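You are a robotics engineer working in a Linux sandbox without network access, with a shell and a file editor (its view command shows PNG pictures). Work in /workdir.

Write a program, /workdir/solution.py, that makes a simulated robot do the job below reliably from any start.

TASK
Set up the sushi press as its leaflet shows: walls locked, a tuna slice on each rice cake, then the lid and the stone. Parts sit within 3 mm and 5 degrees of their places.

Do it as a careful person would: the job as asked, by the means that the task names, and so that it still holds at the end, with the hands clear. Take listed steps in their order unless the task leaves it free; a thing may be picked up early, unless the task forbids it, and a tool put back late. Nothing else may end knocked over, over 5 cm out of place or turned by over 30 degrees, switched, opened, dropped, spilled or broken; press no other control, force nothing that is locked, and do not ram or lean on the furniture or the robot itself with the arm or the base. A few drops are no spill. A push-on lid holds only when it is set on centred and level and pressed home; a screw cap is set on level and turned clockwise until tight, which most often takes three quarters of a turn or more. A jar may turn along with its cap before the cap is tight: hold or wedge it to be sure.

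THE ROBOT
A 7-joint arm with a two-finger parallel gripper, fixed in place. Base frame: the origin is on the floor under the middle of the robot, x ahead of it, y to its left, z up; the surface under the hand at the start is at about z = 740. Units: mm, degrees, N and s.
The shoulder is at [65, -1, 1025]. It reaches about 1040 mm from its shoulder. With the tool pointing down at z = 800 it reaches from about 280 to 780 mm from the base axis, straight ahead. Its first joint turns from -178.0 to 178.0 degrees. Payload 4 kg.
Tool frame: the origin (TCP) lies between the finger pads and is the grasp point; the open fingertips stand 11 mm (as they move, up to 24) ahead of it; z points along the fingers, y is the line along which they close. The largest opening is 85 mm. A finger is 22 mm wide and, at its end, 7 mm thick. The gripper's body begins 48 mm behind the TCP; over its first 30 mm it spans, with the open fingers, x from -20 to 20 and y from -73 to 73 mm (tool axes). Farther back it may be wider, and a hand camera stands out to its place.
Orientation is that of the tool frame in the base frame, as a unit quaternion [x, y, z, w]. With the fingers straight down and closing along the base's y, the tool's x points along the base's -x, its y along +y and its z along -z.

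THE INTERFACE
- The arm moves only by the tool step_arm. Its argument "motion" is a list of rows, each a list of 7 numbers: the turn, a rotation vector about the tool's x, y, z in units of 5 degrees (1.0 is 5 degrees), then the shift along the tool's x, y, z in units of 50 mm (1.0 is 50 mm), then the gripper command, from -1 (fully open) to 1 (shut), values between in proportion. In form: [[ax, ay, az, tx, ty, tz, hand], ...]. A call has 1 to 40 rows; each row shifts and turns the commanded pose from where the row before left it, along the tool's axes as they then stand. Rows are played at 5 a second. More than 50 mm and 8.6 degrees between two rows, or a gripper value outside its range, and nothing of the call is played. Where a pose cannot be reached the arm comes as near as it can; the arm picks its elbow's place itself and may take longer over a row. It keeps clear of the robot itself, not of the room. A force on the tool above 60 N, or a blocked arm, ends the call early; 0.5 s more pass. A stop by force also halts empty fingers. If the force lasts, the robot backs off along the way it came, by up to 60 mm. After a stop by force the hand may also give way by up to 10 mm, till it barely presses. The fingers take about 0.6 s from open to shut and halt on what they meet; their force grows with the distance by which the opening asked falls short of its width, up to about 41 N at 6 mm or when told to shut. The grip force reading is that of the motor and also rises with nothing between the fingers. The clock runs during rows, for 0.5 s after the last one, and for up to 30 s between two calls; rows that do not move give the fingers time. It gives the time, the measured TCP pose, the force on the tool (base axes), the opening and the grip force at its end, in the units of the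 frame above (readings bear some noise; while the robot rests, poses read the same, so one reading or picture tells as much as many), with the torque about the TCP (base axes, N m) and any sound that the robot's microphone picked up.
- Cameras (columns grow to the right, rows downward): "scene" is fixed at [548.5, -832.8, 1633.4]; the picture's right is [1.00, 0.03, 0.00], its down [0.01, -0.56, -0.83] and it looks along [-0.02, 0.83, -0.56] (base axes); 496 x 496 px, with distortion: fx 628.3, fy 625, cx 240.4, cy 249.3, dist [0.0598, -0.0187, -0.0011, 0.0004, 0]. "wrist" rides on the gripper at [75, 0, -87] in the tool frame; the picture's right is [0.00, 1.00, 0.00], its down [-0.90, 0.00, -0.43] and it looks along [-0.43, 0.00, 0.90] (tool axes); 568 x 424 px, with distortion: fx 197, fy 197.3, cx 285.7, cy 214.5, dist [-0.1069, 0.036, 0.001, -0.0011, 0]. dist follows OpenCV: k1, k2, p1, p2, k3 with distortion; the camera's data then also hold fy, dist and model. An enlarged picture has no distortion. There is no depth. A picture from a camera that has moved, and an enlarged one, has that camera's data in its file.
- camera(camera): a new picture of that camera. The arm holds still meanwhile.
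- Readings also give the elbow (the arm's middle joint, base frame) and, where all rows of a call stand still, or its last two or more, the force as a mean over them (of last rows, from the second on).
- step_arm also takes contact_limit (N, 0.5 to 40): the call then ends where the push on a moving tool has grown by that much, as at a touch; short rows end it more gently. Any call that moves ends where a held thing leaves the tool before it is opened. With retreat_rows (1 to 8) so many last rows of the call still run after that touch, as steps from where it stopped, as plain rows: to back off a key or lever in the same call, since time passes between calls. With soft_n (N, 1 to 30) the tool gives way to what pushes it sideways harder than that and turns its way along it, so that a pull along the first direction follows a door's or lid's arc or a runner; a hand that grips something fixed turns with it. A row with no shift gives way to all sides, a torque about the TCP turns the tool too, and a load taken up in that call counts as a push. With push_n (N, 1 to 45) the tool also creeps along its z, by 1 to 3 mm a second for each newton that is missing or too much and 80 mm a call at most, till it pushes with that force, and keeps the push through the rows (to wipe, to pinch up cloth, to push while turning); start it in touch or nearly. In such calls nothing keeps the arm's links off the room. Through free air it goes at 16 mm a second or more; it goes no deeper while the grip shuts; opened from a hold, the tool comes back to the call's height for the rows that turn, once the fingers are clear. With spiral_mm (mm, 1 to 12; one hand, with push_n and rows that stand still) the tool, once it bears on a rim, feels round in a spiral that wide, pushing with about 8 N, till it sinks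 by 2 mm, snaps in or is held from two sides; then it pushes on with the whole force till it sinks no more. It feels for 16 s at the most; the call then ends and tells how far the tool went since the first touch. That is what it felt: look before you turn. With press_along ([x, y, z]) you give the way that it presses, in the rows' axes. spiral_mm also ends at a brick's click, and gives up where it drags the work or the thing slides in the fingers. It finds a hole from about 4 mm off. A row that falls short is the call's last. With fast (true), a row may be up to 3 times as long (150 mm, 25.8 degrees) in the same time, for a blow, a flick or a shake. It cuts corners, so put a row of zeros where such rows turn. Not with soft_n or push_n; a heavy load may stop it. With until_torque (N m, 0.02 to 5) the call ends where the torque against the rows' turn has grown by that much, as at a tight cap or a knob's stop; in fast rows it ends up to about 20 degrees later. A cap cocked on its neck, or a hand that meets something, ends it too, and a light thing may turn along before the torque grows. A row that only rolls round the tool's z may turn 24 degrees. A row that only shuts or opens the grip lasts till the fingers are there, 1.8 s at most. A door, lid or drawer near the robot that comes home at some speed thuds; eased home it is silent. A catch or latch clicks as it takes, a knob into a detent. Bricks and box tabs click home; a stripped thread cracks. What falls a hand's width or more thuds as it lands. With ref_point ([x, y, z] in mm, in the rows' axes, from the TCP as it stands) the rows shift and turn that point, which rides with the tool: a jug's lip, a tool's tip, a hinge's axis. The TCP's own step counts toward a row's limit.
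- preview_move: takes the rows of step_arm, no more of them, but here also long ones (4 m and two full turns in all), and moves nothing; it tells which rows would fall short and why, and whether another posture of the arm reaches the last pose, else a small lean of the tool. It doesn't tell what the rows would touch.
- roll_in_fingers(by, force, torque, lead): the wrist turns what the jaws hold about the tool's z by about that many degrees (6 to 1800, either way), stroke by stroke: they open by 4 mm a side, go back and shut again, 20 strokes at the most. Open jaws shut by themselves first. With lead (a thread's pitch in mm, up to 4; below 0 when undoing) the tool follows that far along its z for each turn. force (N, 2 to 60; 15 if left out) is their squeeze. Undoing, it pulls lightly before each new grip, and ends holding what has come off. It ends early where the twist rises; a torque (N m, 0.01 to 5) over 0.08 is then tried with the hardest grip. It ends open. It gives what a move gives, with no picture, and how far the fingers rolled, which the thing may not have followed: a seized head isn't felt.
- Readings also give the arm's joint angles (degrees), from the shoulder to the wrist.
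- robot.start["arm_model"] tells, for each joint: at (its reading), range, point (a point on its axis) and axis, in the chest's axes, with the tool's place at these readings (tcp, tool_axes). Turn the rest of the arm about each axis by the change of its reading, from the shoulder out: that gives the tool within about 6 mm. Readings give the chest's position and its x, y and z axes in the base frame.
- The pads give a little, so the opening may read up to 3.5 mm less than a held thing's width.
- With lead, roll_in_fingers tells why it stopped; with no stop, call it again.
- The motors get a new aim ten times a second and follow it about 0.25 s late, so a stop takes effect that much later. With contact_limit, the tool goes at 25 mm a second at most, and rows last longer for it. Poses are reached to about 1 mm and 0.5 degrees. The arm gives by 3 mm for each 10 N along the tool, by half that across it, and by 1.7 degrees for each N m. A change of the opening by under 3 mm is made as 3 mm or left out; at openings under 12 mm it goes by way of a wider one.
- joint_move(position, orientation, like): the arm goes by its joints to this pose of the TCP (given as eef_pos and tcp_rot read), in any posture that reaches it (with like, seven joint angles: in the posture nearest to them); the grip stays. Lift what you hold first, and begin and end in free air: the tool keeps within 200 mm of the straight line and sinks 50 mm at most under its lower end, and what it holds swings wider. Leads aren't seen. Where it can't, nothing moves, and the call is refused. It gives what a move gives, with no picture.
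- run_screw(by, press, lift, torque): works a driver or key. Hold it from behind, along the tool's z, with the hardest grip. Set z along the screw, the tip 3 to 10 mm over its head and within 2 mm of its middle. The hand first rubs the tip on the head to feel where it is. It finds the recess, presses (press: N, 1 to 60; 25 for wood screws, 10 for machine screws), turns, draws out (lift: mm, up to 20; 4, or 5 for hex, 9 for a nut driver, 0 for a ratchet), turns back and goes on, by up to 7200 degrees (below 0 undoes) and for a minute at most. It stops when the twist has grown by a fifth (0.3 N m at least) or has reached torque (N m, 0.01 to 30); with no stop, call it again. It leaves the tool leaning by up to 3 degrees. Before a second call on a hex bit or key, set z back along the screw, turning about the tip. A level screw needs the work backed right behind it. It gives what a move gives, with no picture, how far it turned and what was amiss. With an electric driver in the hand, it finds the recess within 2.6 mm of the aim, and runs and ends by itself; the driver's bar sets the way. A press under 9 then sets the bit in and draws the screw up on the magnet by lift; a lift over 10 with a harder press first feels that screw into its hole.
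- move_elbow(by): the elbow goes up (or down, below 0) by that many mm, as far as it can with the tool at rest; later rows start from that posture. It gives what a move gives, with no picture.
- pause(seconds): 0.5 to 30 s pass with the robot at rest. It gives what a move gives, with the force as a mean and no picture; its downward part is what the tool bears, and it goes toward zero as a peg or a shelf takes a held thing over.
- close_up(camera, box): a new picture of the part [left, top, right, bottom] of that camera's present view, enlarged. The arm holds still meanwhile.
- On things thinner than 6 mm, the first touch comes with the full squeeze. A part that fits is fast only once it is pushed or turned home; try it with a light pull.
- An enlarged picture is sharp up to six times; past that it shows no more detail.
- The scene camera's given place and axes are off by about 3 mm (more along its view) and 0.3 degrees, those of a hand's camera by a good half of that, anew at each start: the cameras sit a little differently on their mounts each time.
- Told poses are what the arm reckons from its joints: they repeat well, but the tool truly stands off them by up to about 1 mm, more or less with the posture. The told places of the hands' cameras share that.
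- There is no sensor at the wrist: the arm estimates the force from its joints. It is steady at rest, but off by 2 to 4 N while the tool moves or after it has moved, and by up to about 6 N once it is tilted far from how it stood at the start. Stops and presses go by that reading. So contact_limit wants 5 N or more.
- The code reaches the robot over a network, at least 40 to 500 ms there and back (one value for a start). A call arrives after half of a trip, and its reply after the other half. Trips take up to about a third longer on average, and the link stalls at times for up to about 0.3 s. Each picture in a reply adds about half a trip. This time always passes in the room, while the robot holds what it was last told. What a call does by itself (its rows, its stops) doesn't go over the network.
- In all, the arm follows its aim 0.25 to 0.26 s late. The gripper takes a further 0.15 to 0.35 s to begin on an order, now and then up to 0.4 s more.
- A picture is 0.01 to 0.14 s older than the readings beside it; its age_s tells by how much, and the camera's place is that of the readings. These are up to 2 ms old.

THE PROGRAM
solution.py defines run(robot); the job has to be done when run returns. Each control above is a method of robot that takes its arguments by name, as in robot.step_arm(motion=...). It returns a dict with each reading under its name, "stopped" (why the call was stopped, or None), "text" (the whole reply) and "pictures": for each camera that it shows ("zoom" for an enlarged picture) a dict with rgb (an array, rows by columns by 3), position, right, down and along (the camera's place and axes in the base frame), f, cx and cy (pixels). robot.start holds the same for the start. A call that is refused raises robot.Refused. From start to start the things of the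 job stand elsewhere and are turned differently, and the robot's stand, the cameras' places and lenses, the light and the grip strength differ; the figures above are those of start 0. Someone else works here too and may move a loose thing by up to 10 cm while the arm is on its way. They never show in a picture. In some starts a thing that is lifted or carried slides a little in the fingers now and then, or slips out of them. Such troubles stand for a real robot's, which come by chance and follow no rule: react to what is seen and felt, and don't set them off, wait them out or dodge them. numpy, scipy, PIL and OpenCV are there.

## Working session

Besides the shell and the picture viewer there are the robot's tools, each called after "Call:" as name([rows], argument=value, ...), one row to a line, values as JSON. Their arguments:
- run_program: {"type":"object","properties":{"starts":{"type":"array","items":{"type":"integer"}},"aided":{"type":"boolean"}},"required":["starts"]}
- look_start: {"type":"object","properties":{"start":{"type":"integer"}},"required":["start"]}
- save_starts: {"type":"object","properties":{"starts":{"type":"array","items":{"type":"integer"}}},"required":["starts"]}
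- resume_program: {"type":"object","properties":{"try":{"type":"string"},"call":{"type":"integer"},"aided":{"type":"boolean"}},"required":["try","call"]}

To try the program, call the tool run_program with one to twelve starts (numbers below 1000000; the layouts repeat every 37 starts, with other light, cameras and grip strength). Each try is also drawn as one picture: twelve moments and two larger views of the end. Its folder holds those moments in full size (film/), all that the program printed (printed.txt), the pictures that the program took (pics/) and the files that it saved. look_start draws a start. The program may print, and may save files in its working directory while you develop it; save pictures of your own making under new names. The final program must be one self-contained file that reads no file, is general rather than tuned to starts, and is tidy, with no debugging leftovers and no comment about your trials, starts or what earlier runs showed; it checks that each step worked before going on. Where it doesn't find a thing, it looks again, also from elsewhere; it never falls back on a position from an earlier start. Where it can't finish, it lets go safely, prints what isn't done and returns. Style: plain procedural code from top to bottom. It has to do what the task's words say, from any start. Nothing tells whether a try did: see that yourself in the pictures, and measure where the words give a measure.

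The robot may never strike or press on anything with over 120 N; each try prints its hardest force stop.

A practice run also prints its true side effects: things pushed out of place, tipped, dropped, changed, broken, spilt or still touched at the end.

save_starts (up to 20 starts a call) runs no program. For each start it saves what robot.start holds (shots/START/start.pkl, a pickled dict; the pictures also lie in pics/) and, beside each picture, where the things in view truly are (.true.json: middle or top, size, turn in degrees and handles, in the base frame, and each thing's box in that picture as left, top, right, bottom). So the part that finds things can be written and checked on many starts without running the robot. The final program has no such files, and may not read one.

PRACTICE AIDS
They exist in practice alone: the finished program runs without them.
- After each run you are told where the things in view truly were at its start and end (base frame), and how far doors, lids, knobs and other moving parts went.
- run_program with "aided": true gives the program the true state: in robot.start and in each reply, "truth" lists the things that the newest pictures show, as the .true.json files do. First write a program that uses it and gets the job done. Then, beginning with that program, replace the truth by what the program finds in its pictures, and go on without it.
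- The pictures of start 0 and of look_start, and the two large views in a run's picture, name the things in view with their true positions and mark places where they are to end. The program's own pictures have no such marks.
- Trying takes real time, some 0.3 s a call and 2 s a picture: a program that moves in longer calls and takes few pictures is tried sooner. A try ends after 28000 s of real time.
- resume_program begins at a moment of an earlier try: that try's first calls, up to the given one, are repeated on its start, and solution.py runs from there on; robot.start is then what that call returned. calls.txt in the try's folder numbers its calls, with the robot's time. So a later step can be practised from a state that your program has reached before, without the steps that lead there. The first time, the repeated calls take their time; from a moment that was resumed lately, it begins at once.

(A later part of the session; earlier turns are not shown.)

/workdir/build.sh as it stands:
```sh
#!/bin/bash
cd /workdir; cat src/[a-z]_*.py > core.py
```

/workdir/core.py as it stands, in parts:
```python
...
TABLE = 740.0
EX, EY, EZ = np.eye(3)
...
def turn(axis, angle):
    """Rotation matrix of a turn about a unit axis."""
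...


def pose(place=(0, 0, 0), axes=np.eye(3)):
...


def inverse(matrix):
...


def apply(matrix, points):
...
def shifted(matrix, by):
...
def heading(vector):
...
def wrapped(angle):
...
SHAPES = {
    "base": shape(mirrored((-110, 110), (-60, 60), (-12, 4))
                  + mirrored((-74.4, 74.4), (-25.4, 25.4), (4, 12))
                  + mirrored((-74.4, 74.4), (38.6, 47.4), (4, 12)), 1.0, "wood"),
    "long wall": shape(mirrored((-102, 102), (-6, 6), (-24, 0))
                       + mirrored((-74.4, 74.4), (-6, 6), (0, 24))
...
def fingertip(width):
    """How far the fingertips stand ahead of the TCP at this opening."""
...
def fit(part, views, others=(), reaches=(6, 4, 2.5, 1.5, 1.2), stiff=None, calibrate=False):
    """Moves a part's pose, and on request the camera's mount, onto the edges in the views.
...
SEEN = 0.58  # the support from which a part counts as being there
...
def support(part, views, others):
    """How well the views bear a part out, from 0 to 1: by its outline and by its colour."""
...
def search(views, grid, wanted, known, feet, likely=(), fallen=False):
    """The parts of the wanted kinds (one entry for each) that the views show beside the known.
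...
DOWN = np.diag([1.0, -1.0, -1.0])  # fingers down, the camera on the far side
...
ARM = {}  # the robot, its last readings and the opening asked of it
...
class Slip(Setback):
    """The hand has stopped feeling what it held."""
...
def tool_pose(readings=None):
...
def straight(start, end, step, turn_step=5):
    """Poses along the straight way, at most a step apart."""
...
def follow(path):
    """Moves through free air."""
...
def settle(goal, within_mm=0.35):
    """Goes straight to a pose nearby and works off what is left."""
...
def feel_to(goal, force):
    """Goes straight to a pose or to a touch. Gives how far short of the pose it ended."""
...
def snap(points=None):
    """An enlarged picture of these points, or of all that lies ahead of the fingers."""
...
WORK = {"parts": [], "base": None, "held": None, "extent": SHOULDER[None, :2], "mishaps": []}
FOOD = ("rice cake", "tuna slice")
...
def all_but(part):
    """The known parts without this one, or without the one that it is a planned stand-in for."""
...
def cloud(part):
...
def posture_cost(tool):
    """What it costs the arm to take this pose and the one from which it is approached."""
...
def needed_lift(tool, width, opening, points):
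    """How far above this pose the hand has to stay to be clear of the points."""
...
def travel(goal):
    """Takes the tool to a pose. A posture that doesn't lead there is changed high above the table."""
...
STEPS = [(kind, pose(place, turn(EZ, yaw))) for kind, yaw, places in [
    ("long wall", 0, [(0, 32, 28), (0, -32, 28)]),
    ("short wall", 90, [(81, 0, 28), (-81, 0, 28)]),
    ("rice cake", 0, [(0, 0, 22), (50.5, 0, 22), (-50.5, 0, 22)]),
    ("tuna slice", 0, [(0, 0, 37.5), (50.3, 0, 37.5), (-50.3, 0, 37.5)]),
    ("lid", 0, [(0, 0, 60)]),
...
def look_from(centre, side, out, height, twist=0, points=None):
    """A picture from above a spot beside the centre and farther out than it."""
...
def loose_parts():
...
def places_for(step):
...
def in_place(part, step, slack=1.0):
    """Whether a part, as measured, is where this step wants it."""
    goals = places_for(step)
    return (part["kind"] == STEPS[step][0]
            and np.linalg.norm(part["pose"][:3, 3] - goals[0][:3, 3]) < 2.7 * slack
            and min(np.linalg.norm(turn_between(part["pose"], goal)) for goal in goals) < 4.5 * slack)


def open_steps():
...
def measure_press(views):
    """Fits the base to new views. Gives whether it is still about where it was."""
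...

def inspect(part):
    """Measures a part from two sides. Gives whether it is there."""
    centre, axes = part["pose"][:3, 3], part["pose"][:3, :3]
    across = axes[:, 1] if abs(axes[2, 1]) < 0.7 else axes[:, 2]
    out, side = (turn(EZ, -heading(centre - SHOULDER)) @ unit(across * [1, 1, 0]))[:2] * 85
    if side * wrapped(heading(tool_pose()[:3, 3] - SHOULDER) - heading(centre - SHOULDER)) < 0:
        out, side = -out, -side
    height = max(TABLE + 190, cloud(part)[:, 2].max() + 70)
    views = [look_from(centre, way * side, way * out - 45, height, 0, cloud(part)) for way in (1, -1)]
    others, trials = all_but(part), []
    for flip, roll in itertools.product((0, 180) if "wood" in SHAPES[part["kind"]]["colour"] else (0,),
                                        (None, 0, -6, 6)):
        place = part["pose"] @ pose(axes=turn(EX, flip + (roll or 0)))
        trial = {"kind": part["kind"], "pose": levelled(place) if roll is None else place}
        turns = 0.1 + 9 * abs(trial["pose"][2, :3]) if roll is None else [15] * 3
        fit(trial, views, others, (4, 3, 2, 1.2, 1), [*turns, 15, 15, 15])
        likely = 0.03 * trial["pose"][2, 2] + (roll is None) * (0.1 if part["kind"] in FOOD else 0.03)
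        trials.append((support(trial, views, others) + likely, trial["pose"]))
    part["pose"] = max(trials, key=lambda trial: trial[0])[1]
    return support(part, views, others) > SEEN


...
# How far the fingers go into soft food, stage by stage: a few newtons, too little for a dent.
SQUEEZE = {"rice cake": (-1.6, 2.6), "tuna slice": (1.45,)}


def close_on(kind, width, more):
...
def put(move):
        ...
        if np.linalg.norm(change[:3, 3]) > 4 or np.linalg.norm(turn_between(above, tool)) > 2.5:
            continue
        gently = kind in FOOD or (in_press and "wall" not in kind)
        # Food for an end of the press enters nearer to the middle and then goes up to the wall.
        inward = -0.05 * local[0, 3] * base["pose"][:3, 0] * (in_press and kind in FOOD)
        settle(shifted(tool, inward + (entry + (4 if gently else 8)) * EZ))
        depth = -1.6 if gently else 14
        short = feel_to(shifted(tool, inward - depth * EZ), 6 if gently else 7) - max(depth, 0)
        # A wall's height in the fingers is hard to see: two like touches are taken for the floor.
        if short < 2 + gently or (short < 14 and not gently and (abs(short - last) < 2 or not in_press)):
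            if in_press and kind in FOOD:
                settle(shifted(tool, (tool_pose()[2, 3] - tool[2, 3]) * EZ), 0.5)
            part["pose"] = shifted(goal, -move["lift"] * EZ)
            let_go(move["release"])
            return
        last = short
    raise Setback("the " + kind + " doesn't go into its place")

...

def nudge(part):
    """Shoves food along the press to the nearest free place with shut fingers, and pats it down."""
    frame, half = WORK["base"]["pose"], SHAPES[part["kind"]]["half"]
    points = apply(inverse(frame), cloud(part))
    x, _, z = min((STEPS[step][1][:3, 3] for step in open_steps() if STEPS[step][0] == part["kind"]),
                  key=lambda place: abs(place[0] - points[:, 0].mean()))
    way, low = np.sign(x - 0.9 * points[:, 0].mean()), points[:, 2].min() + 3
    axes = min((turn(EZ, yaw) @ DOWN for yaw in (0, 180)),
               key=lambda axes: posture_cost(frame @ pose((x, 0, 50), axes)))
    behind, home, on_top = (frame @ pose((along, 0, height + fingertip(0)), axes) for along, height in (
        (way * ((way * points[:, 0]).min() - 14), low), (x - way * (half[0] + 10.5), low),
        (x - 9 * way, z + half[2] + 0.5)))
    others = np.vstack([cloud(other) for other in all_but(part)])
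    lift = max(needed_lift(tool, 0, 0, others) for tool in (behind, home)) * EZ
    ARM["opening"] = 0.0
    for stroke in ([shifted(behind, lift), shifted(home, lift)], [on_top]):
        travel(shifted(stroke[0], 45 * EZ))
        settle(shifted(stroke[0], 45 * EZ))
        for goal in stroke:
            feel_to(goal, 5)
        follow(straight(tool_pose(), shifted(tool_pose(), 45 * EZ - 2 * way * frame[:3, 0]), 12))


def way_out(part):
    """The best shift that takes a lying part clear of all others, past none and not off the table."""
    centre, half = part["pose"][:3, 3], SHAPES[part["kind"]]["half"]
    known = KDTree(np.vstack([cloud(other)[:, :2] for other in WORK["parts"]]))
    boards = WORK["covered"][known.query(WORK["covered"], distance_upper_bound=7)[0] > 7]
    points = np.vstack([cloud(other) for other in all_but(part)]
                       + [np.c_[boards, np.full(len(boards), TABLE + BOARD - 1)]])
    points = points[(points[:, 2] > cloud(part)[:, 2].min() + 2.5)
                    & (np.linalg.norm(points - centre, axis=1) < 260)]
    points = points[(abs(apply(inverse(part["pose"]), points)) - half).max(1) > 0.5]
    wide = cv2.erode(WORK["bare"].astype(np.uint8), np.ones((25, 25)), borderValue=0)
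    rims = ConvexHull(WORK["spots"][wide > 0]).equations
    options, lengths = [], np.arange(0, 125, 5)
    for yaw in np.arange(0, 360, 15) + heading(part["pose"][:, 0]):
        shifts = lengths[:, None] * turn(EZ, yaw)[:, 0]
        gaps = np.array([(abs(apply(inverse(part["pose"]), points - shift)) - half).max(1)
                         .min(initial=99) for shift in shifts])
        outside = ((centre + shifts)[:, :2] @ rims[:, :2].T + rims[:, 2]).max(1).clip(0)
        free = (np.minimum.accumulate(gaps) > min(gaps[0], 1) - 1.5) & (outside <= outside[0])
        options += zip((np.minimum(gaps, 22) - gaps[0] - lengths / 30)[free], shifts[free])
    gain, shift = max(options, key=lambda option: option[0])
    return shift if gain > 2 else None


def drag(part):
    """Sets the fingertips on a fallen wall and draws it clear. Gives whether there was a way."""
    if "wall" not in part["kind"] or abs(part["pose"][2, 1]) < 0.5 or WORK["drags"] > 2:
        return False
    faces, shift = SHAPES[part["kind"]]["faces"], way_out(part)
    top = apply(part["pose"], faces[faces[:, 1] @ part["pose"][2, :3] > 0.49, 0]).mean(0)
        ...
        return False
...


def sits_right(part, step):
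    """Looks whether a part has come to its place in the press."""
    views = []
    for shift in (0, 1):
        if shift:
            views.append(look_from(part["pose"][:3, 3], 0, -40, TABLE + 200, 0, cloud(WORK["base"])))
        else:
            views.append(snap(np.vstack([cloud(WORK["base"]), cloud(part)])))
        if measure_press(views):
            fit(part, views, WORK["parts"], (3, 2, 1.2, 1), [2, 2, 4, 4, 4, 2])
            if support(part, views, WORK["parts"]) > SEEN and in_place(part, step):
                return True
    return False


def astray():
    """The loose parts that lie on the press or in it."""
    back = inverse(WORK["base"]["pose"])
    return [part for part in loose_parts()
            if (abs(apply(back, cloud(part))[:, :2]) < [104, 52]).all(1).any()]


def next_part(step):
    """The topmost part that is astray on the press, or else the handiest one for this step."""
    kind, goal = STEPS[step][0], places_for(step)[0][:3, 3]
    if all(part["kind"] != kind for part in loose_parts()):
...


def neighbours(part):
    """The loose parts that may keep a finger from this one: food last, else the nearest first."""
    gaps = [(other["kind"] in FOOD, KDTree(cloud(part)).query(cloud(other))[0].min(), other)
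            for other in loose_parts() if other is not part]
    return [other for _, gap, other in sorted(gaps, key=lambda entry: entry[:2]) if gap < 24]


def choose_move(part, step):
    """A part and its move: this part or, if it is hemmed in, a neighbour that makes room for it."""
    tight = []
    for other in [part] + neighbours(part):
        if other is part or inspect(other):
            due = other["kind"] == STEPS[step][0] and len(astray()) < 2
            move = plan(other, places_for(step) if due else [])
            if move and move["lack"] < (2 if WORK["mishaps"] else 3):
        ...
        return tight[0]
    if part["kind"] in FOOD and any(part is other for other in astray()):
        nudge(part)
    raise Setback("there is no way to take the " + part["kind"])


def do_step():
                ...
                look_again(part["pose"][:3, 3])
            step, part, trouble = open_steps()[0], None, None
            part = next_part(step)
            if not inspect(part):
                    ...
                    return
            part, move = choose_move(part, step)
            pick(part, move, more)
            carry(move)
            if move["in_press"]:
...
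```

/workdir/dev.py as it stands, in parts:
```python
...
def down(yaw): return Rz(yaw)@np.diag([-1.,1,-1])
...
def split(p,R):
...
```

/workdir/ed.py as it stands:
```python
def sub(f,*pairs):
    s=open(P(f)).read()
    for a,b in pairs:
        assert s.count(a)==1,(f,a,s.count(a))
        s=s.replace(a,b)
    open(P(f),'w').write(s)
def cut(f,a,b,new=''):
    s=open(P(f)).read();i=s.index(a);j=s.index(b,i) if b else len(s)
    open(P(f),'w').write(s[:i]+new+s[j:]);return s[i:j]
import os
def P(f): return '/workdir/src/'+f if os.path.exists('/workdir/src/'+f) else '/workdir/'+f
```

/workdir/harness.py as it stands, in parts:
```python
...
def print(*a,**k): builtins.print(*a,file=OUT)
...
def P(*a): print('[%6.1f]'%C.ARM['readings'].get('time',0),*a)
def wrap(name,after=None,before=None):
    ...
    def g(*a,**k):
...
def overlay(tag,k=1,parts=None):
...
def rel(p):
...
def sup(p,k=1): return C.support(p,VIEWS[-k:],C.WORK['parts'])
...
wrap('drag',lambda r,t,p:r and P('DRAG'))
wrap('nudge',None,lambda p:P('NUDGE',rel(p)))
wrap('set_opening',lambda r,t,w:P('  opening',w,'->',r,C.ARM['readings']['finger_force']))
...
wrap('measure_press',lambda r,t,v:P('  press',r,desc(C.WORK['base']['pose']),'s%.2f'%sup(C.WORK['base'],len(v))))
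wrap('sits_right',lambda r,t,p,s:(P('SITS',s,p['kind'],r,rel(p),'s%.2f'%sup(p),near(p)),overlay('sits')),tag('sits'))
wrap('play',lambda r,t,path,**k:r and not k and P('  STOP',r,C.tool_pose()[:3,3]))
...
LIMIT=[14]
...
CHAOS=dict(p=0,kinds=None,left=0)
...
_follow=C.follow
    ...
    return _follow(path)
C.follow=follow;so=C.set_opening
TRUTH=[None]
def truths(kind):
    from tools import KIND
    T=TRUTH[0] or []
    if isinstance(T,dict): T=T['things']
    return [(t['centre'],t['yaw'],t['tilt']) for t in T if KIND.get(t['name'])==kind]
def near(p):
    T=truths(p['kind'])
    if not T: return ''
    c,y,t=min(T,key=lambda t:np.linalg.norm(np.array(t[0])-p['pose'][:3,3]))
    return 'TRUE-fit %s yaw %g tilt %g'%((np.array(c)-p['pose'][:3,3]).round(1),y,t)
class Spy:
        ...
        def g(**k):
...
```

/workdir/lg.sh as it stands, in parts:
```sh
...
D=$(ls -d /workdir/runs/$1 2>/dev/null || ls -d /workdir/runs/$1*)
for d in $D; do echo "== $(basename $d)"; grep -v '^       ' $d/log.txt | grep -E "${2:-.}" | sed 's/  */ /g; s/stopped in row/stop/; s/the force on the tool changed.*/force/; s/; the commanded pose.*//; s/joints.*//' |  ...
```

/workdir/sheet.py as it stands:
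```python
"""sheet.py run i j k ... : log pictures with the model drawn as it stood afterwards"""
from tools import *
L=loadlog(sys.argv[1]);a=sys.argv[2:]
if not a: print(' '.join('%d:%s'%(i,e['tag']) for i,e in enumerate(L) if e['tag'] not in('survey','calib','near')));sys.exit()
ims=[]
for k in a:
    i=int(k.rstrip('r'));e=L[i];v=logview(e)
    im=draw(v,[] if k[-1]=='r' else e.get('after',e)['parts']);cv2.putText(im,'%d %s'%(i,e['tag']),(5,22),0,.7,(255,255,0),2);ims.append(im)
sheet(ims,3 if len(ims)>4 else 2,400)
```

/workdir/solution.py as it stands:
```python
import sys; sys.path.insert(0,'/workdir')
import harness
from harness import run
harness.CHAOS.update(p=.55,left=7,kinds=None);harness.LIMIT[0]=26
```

View /tmp/b.png

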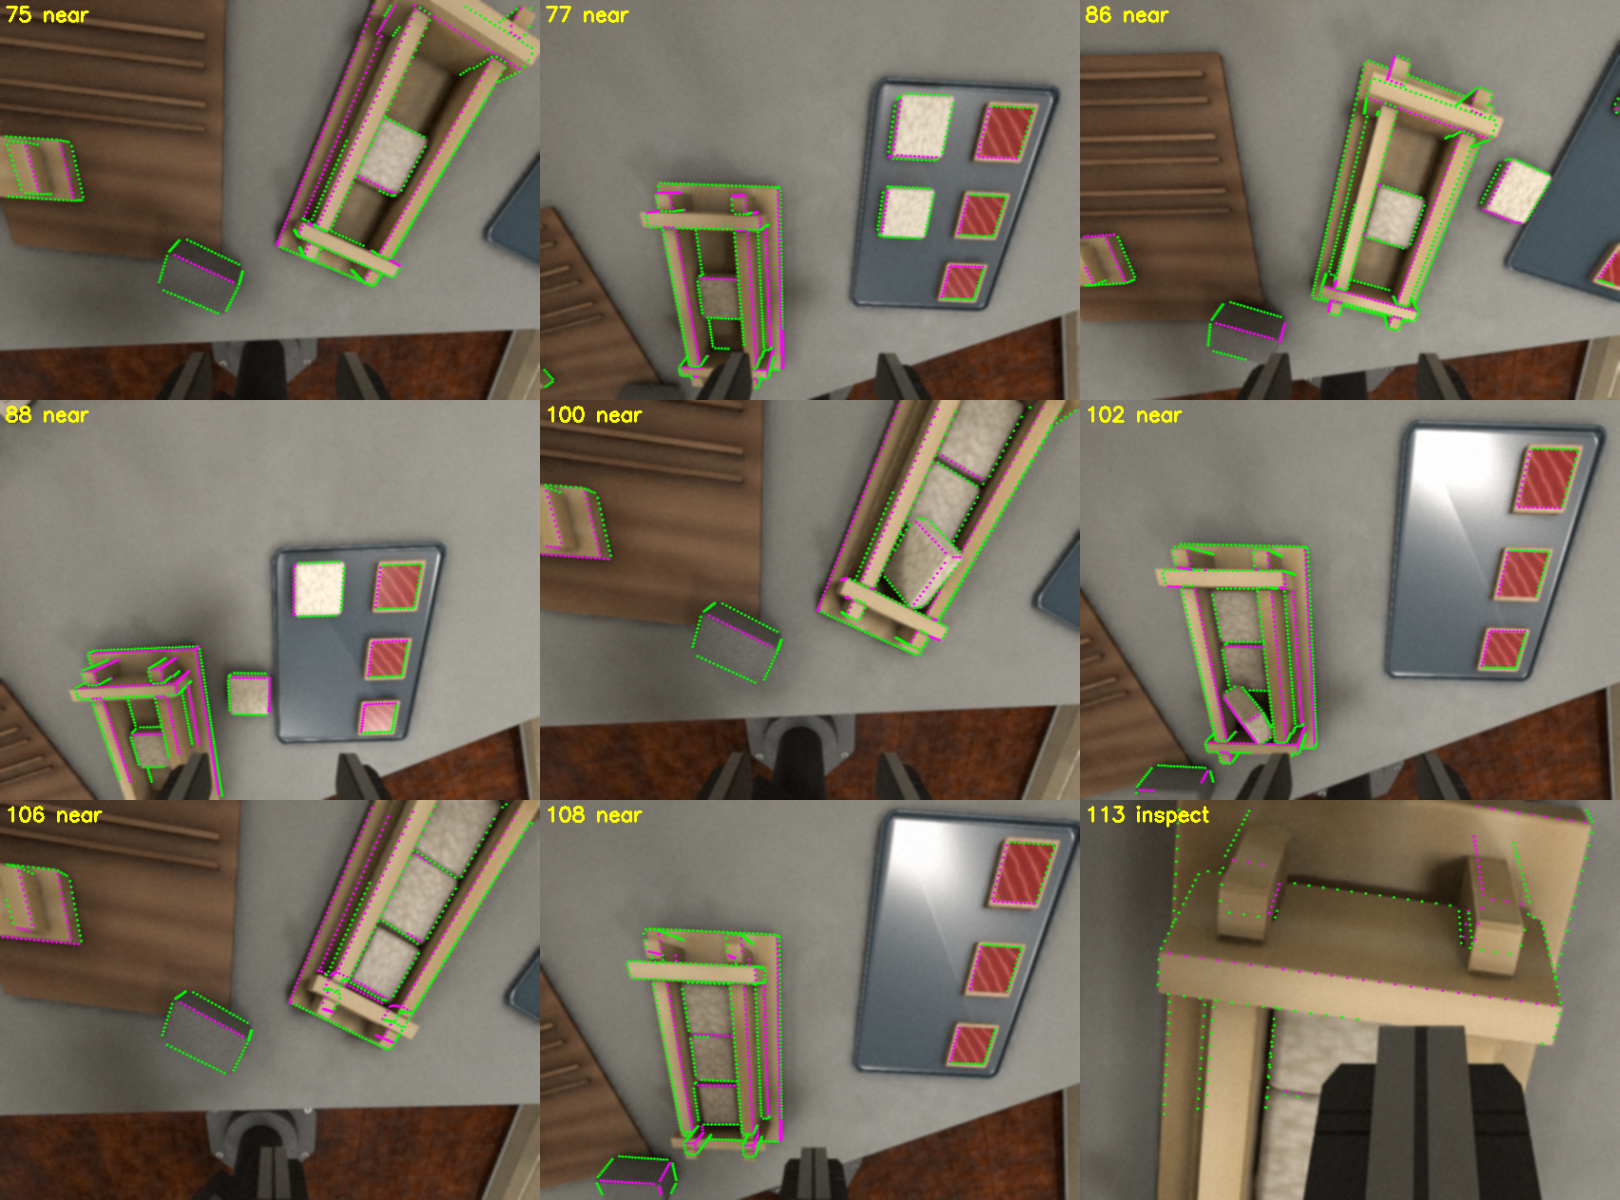

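View /tmp/a.png

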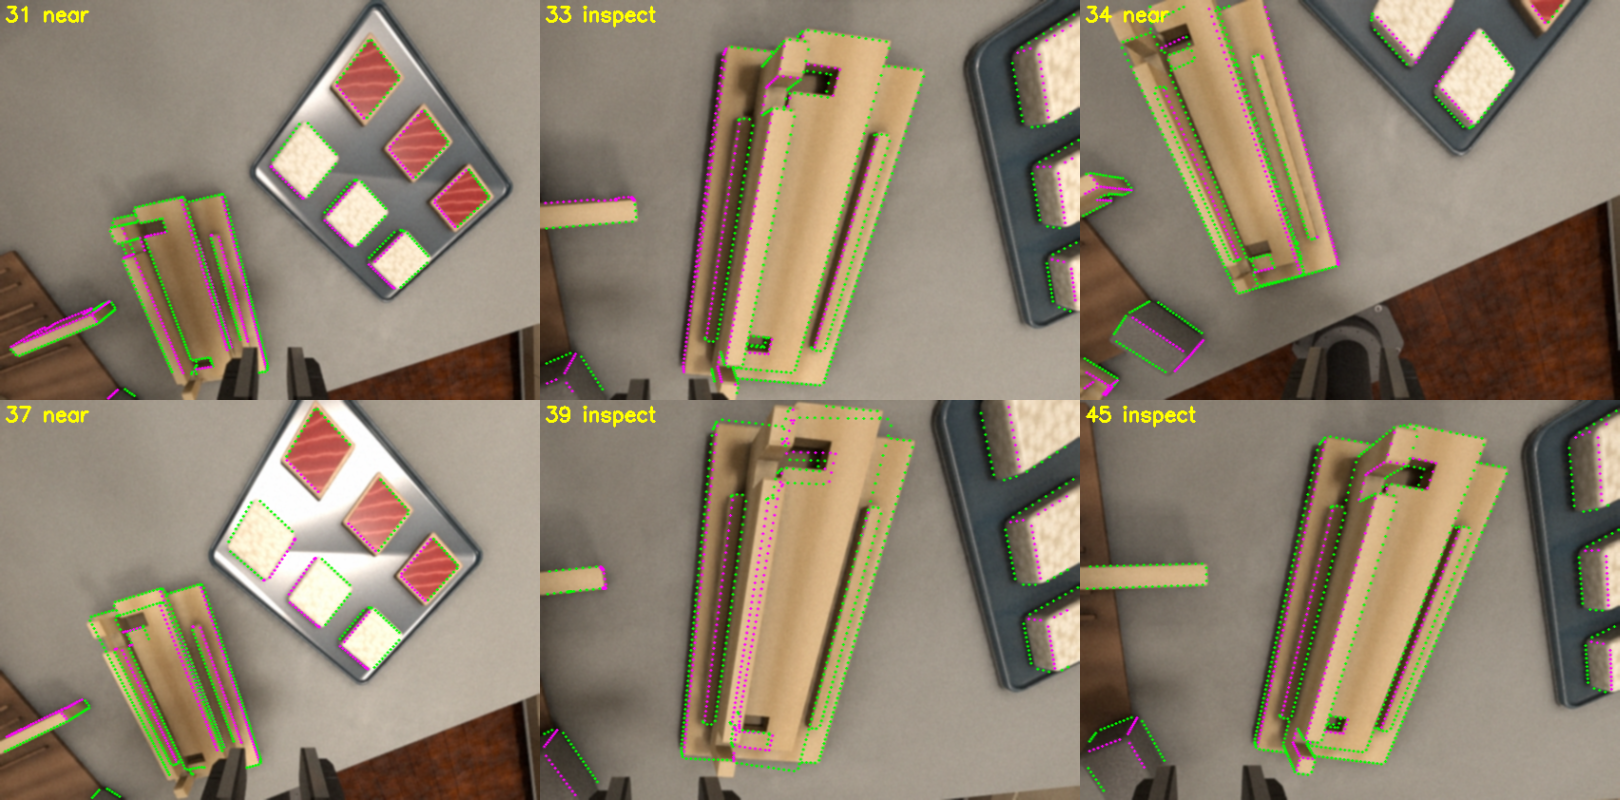

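```bash
cd /workdir && awk '/^\[ 2[2-9][0-9]/{c++} c>=1' runs/032_start35/log.txt | grep -v "^       \(lid\|stone\|tuna\)" | sed 's/  */ /g; s/joints.*//' | cut -c1-170 | grep -v "opening\|missing" | sed -n 1,44p; export OMP_NUM_THREADS=1; python3 sheet.py 032_start35 47 49 51 52 58 65
```

```text
[ 223.2] CHAOS drop short wall [72.58 22.16 94.69]
[ 225.8] in hand True s0.81 TRUE-fit [ 0.6 -2.6 -14.8] yaw -69 tilt 0 slid(tool) [-0.27 0.04 3.98] [ 0.02 -0.1 0.02] w 12.0 f 24.3 
[ 225.8] STILL True
[ 228.8] in hand True s0.85 TRUE-fit [ 0.3 -1.6 -6.6] yaw -70 tilt 0 slid(tool) [-0.59 -0.07 8.16] [ 0.01 -0.07 -0.06] w 12.0 f 25.0 
[ 228.8] press True [542.56 302.26 752.04] yaw 19.82 tilt 0.00 s0.85
[ 229.9] in hand True s0.84 TRUE-fit [ 0.1 -1.2 -2.1] yaw -70 tilt 0 slid(tool) [-0.44 -0.1 4.11] [-0.04 0.07 -0.02] w 12.0 f 25.0 
[ 229.9] press True [542.44 302.13 752.08] yaw 19.86 tilt 0.00 s0.86
[ 231.0] in hand True s0.76 TRUE-fit [ 0.6 -0.4 -2.7] yaw -70 tilt 0 slid(tool) [-0.73 0.01 -0.03] [ 0.02 -0.04 0.01] w 12.0 f 24.4 
[ 231.0] press True [542.16 303.3 752.09] yaw 19.77 tilt 0.00 s0.88
[ 237.8] feel short 23.87 side [ 0.16 -0.22 -23.86] F [0.5, 1.1, 0.1] stopped in row 12: the force on the tool changed by as much as was asked; the commanded pose now lie
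[ 239.2] in hand True s0.75 TRUE-fit [-0.3 -0.2 -2.1] yaw -70 tilt 2 slid(tool) [-0.13 -0.01 0.06] [-0. -0.18 0.02] w 12.0 f 24.7 
[ 239.2] press True [541.36 301.99 752.03] yaw 19.95 tilt 0.00 s0.95
[ 246.1] feel short 23.56 side [ -0.02 -0.07 -23.56] F [-0.7, 1.1, 0.6] stopped in row 13: the force on the tool changed by as much as was asked; the commanded pose now l
[ 248.7] press True [541.64 301.97 752.08] yaw 19.87 tilt 0.00 s0.78
[ 248.7] SITS 2 short wall True rel [80.19 0.66 27.99] rot [ 0.18 0.05 90.59] s0.79 TRUE-fit [ 0.2 -0.8 7.9] yaw -70 tilt 3
[ 253.8] inspect short wall True [355.19 457.83 773.04] yaw 36.19 tilt 0.00 s0.97
[ 253.8] plan True cpu 0.0 cost 2.5 lack 0.7 width 12 open 30 release 24 lift 0.0 grip [-0. 0. 26.5] from [ 57. 545. 800. 0. -0. -21.] to [ 34. 490. 807. 0. 0. 76.]
[ 259.9] feel short 0.15 side [-0.37 0.21 -0.15] F [-1.2, 1.0, 0.5] 
[ 259.9] hover [355.23 458.21 773.05] yaw 36.18 tilt 0.01 s0.94 TRUE-fit [ 0.8 -0.2 -1. ] yaw 36 tilt 0 
[ 266.7] in hand True s0.80 TRUE-fit [-0.5 0.3 -0. ] yaw 110 tilt 0 slid(tool) [ 0.02 -0.09 3.92] [ 0. 0.19 -0.07] w 12.0 f 24.5 
[ 266.7] press True [541.91 301.35 752.02] yaw 19.96 tilt 0.00 s0.94
[ 273.0] feel short 35.61 side [ 0.15 -0.48 -35.61] F [-1.9, 1.3, -0.7] stopped in row 10: the force on the tool changed by as much as was asked; the commanded pose now l
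[ 274.2] in hand True s0.86 TRUE-fit [-0.1 0.6 0. ] yaw 110 tilt 0 slid(tool) [-0.45 -0.07 -0.36] [-0. -0.15 -0.05] w 12.0 f 25.0 
[ 274.2] press True [541.68 301.46 752.03] yaw 19.89 tilt 0.00 s0.92
[ 281.0] feel short 13.87 side [ 0.54 0.5 -13.87] F [-1.8, 0.4, 0.3] stopped in row 14: the force on the tool changed by as much as was asked; the commanded pose now lies
[ 283.6] press True [541.67 301.61 752.02] yaw 19.93 tilt 0.00 s0.84
[ 283.6] SITS 3 short wall True rel [-81.98 0.35 28.22] rot [ 0.09 0.03 89.84] s0.93 TRUE-fit [ 0.5 -0. -0.2] yaw 110 tilt 0
[ 291.1] inspect rice cake True [623.49 130.15 755.16] yaw 109.47 tilt 0.00 s0.96
[ 291.1] plan True cpu 0.1 cost 2.9 lack 0.7 width 47 open 65 release 59 lift 0.0 grip [ 0. 0. 18.68] from [ 13. 578. 774. -0. -0. 6.] to [ 32. 568. 793. 0. -0. 78.]
[ 298.9] feel short -0.28 side [ 0.66 -0.19 0.28] F [-1.1, -0.5, 0.5] 
[ 298.9] hover [623.76 130.01 755.11] yaw 109.48 tilt 0.00 s0.91 TRUE-fit [ 0.2 -0. -1.1] yaw -71 tilt 0 
[ 304.7] GRIP rice 44.4 44.9 0.3
[ 309.4] CHAOS drop rice cake [ 10.39 -40.02 80.29]
[ 311.8] in hand False s0.07 TRUE-fit [ 7.1 -63.4 -82.1] yaw 19 tilt 180 slid(tool) [0. 0. 0.] [0. 0. 0.] w 44.9 f 0.1 
[ 311.8] STILL False
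Trying again: the held thing left the tool
[ 311.8] in hand False s0.06 TRUE-fit [ 7.1 -63.4 -82.1] yaw 19 tilt 180 slid(tool) [0. 0. 0.] [0. 0. 0.] w 44.9 f 0.1 
[ 311.8] STILL False
[ 324.5] press True [541.7 302.15 751.97] yaw 19.91 tilt 0.01 s0.86
[ 324.5] look_near [564.88 267.43 832.11] cpu 4
 rice cake [691.5 154.54 754.81] yaw 19.44 tilt 0.45 s0.93
 rice cake [759.13 178.56 755.11] yaw 19.28 tilt 1.50 s0.90
 base [541.7 302.15 751.97] yaw 19.91 tilt 0.01 s0.89
 rice cake [572.22 204.2 750.73] yaw 19.05 tilt 0.36 s0.89
```

View /tmp/a.png

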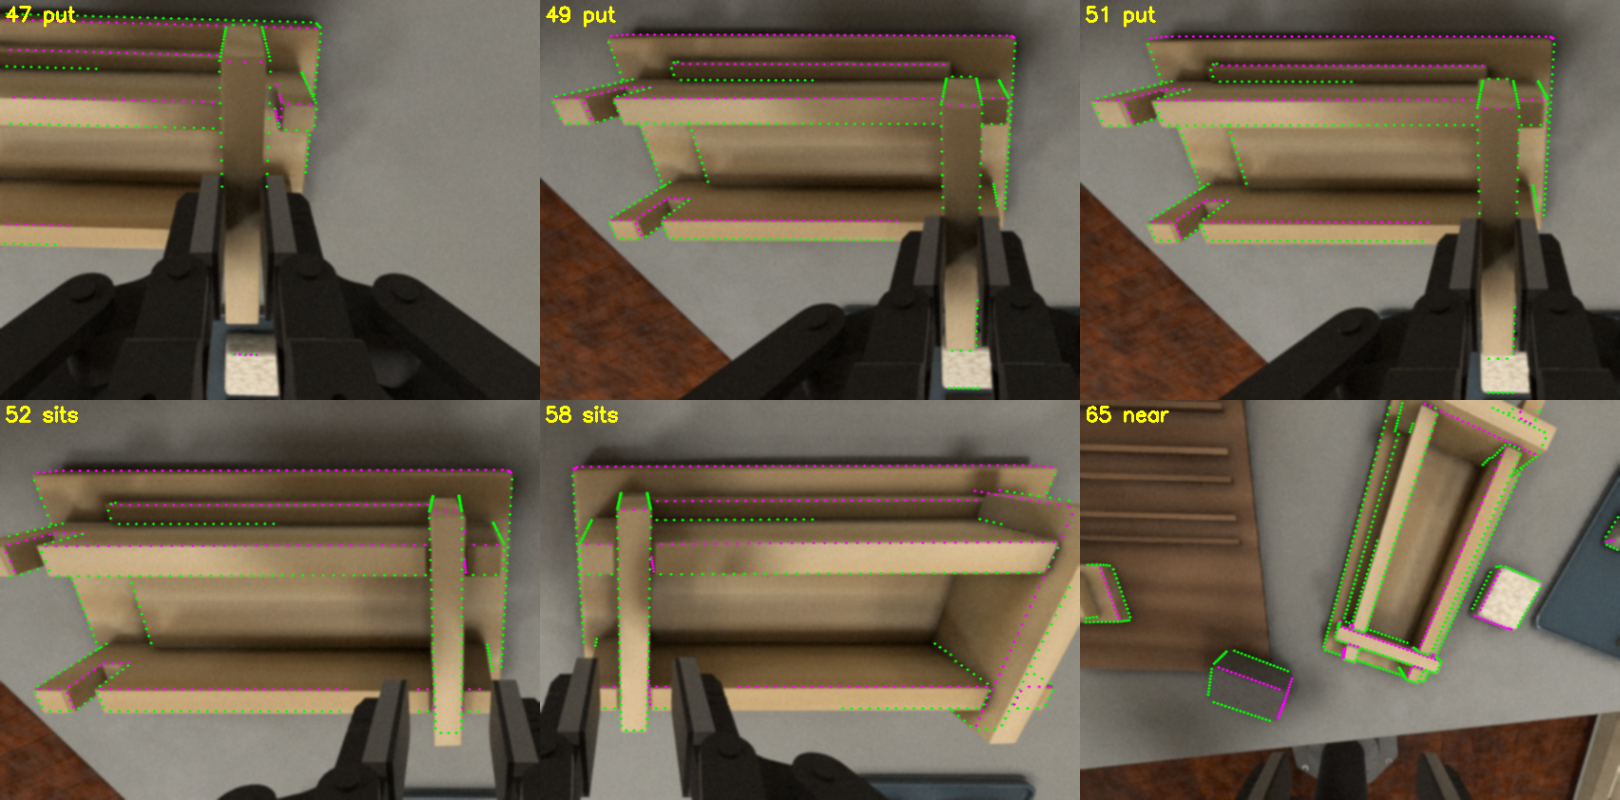

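```bash
cd /workdir && export OMP_NUM_THREADS=1 && grep -h "SITS.*True" runs/02[6-9]*/log.txt runs/032*/log.txt | python3 -c "
import sys,re,numpy as np
for l in sys.stdin:
    m=re.search(r'TRUE-fit \[(.*?)\]',l)
    if m and abs(np.array(m[1].split(),float)).max()>2.4: print(l[:170].rstrip())
" | sed 's/  */ /g' ; python3 - <<'E'
from ed import *
sub('g_work.py',
('''    goals = places_for(step)
    return (part["kind"] == STEPS[step][0]
            and np.linalg.norm(part["pose"][:3, 3] - goals[0][:3, 3]) < 2.7 * slack
''','''    goals = places_for(step)
    x, y, z = (part["pose"] - goals[0])[:3, 3]
    return (part["kind"] == STEPS[step][0] and max(np.hypot(x, y), abs(z)) < 2.5 * slack
'''),
('''def inspect(part):
    """Measures a part from two sides. Gives whether it is there."""
    centre, axes = part["pose"][:3, 3], part["pose"][:3, :3]
    across = axes[:, 1] if abs(axes[2, 1]) < 0.7 else axes[:, 2]
''','''def look_across(part, across, points):
    """Pictures of these points from above a part, a little to either side along a direction."""
    centre = part["pose"][:3, 3]
'''),
('''    views = [look_from(centre, way * side, way * out - 45, height, 0, cloud(part)) for way in (1, -1)]
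    others, trials''','''    return [look_from(centre, way * side, way * out - 45, height, 0, points) for way in (1, -1)]


def inspect(part):
    """Measures a part from two sides. Gives whether it is there."""
    views = look_across(part, part["pose"][:3, 1 if abs(part["pose"][2, 1]) < 0.7 else 2], cloud(part))
    others, trials'''),
('''        # A wall's height in the fingers is hard to see: two like touches are taken for the floor.
''','''        if in_press and not gently and 2 < short < 14:  # a wall on the edge of its seat
            outward = base["pose"][:3, 0] * local[0, 3] / 81
            settle(shifted(tool_pose(), outward), 0.7)
            short = feel_to(shifted(tool, outward - depth * EZ), 20) - depth
        # A wall's height in the fingers is hard to see: two like touches are taken for the floor.
'''),
('''    if "wall" not in part["kind"] or abs(part["pose"][2, 1]) < 0.5 or WORK["drags"] > 2:
        return False
''','''    on_base = is_astray(part) and cloud(part)[:, 2].min() > TABLE + 10
    if "wall" not in part["kind"] or abs(part["pose"][2, 1]) < 0.5 or on_base or WORK["drags"] > 2:
        return False
'''),
('''    if part["kind"] in FOOD and any(part is other for other in astray()):
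''','''    if part["kind"] in FOOD and is_astray(part):
'''))
cut('g_work.py','def nudge(part):','def way_out(','''def nudge(part):
    """Works food along the press to the nearest free place with the fingertips, and pats it down.

    Food that lies about flat is drawn by its top; other food is shoved from behind.
    """
    frame, half = WORK["base"]["pose"], SHAPES[part["kind"]]["half"]
    local, points = inverse(frame) @ part["pose"], apply(inverse(frame), cloud(part))
    x, _, z = min((STEPS[step][1][:3, 3] for step in open_steps() if STEPS[step][0] == part["kind"]),
                  key=lambda place: abs(place[0] - local[0, 3]))
    way, flat = np.sign(x - 0.9 * local[0, 3]), abs(local[2, 2]) > 0.9
    ARM["opening"] = 14.0 * flat
    axes = min((turn(EZ, yaw) @ DOWN for yaw in (90, -90)),
               key=lambda axes: posture_cost(frame @ pose((x, 0, 50), axes)))
    if flat:
        top = local[2, 3] + half[2] - PRESS + 12 * abs(local[2, :2]).sum()
        stroke = [pose((*local[:2, 3], top), turn(EZ, wrapped(4 * heading(local[:, 0])) / 4) @ axes),
                  pose((x + way, 0, top), axes)]
    else:
        stroke = [pose((along, 0, points[:, 2].min() + 3), axes)
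                  for along in (way * ((way * points[:, 0]).min() - 17), x - way * (half[0] + 8))]
    pat = [pose((x, 0, z + half[2]), axes)]
    others = np.vstack([cloud(other) for other in all_but(part)])
    for tips in (stroke, pat)[:2 if local[2, 3] > z + 3 else 1]:
        tools = [shifted(frame @ tip, fingertip(ARM["opening"]) * EZ) for tip in tips]
        lift = max(needed_lift(tool, ARM["opening"], ARM["opening"], others) for tool in tools)
        travel(shifted(tools[0], (lift + 45) * EZ))
        settle(shifted(tools[0], (lift + (5 if flat and tips is stroke else 30)) * EZ))
        for tool in tools:
            feel_to(shifted(tool, lift * EZ), 6)
        follow(straight(tool_pose(), shifted(tool_pose(), 45 * EZ), 12))


''')
sub('g_work.py',('''SQUEEZE = {"rice cake": (-1.6, 2.6), "tuna slice": (1.45,)}
''','''SQUEEZE = {"rice cake": (-1.6, 2.6), "tuna slice": (1.45,)}
PRESS = 2.8  # the same for fingertips that are set on it
'''))
cut('g_work.py','def sits_right(','def next_part(','''def sits_right(part, step):
    """Looks from above and from two sides whether a part has come to its place in the press."""
    base, others, trials = WORK["base"], all_but(part), []
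    points = np.vstack([cloud(base), cloud(part)])
    views = [snap(points)] + look_across(part, base["pose"][:3, int(step < 2)], points)
    if not measure_press(views):
        return False
    for rise in (0, 5, 10):
        trial = dict(part, pose=shifted(part["pose"], rise * EZ))
        fit(trial, views, others, (3, 2, 1.2, 1), [3, 3, 4, 4, 4, 3])
        trials.append((support(trial, views, others) - 0.003 * rise, trial["pose"]))
    score, part["pose"] = max(trials, key=lambda trial: trial[0])
    return score > SEEN and in_place(part, step)


def is_astray(part):
    """Whether a loose part lies on the press or in it."""
    return (abs(apply(inverse(WORK["base"]["pose"]), cloud(part))[:, :2]) < [104, 52]).all(1).any()


def astray():
    return list(filter(is_astray, loose_parts()))


''')
cut('g_work.py','def neighbours(part):','def choose_move(','''def neighbours(part):
    """The parts that may keep a finger from this one: food last, else the nearest first.

    Only a wall is worth taking a long wall out of the press again, and only while that is free.
    """
    free = [0, 1] if "wall" in part["kind"] and {2, 3} <= set(open_steps()) else []
    gaps = [(other["kind"] in FOOD, KDTree(cloud(part)).query(cloud(other))[0].min(), other)
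            for other in loose_parts() + [wall for wall in WORK["parts"] if wall.get("step") in free]
            if other is not part]
    return [other for _, gap, other in sorted(gaps, key=lambda entry: entry[:2]) if gap < 24]


''')
sub('g_work.py',('''            due = other["kind"] == STEPS[step][0] and len(astray()) < 2
''','''            due = other["kind"] == STEPS[step][0] and "step" not in other and len(astray()) < 2
'''),('''            part, move = choose_move(part, step)
''','''            part, move = choose_move(part, step)
            part.pop("step", None)
'''),
('''            step, part, trouble = open_steps()[0], None, None
''','''            step, part, trouble = open_steps()[0], None, None
'''))
sub('harness.py',("C.follow=follow;so=C.set_opening","""C.follow=follow;so=C.set_opening
_put=C.put
def put(move):
    h=C.WORK['held']
    if h['kind'] in C.FOOD and move['in_press'] and CHAOS.get('low') and random.random()<CHAOS['low'] and CHAOS.get('done')!=len(C.open_steps()):
        CHAOS['done']=len(C.open_steps());B=C.WORK['base']['pose'];g=C.inverse(B)@move['goal']
        g[2,3]=55+C.SHAPES[h['kind']]['half'][2];g[0,3]+=(-np.sign(g[0,3]) if abs(g[0,3])>9 else random.choice((1,-1)))*random.choice((3.5,3.5,6,10,18))
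        T=B@g@h['grip'];C.travel(T);C.settle(T);P('CHAOS drop low',h['kind'],g[:3,3])
        w=C.ARM['opening'];so(C.ARM['readings']['gripper_width']+8);_follow(C.straight(T,C.shifted(T,25*C.EZ),12));so(w)
        raise C.Slip('the held thing left the tool')
    return _put(move)
C.put=put"""),
("wrap('nudge',None,lambda p:P('NUDGE',rel(p)))","wrap('nudge',None,lambda p:P('NUDGE',rel(p),near(p)))"),
("rel(p),'s%.2f'%sup(p),near(p)),overlay('sits'))","rel(p),'s%.2f'%sup(p,3),near(p)),overlay('sits',3))"))
E
./build.sh; cat > solution_low.py <<'E'
import sys; sys.path.insert(0,'/workdir')
import harness
from harness import run
harness.CHAOS.update(low=.8);harness.LIMIT[0]=18
E
cp solution_low.py solution.py; python3 -c "import core"; sed -n '/^def put/,/^def carry/p' core.py | tail -24
```

```text
[ 248.7] SITS 2 short wall True rel [80.19 0.66 27.99] rot [ 0.18 0.05 90.59] s0.79 TRUE-fit [ 0.2 -0.8 7.9] yaw -70 tilt 3
        if np.linalg.norm(change[:3, 3]) > 4 or np.linalg.norm(turn_between(above, tool)) > 2.5:
            continue
        gently = kind in FOOD or (in_press and "wall" not in kind)
        # Food for an end of the press enters nearer to the middle and then goes up to the wall.
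        inward = -0.05 * local[0, 3] * base["pose"][:3, 0] * (in_press and kind in FOOD)
        settle(shifted(tool, inward + (entry + (4 if gently else 8)) * EZ))
        depth = -1.6 if gently else 14
        short = feel_to(shifted(tool, inward - depth * EZ), 6 if gently else 7) - max(depth, 0)
        if in_press and not gently and 2 < short < 14:  # a wall on the edge of its seat
            outward = base["pose"][:3, 0] * local[0, 3] / 81
            settle(shifted(tool_pose(), outward), 0.7)
            short = feel_to(shifted(tool, outward - depth * EZ), 20) - depth
        # A wall's height in the fingers is hard to see: two like touches are taken for the floor.
        if short < 2 + gently or (short < 14 and not gently and (abs(short - last) < 2 or not in_press)):
            if in_press and kind in FOOD:
                settle(shifted(tool, (tool_pose()[2, 3] - tool[2, 3]) * EZ), 0.5)
            part["pose"] = shifted(goal, -move["lift"] * EZ)
            let_go(move["release"])
            return
        last = short
    raise Setback("the " + kind + " doesn't go into its place")


def carry(move):
```

```bash
cd /workdir && python3 - <<'E'
from ed import *
sub('g_work.py',("            settle(shifted(tool_pose(), outward), 0.7)\n","            feel_to(shifted(tool_pose(), outward), 6)\n"))
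E
./build.sh
```

```text
(no output)
```

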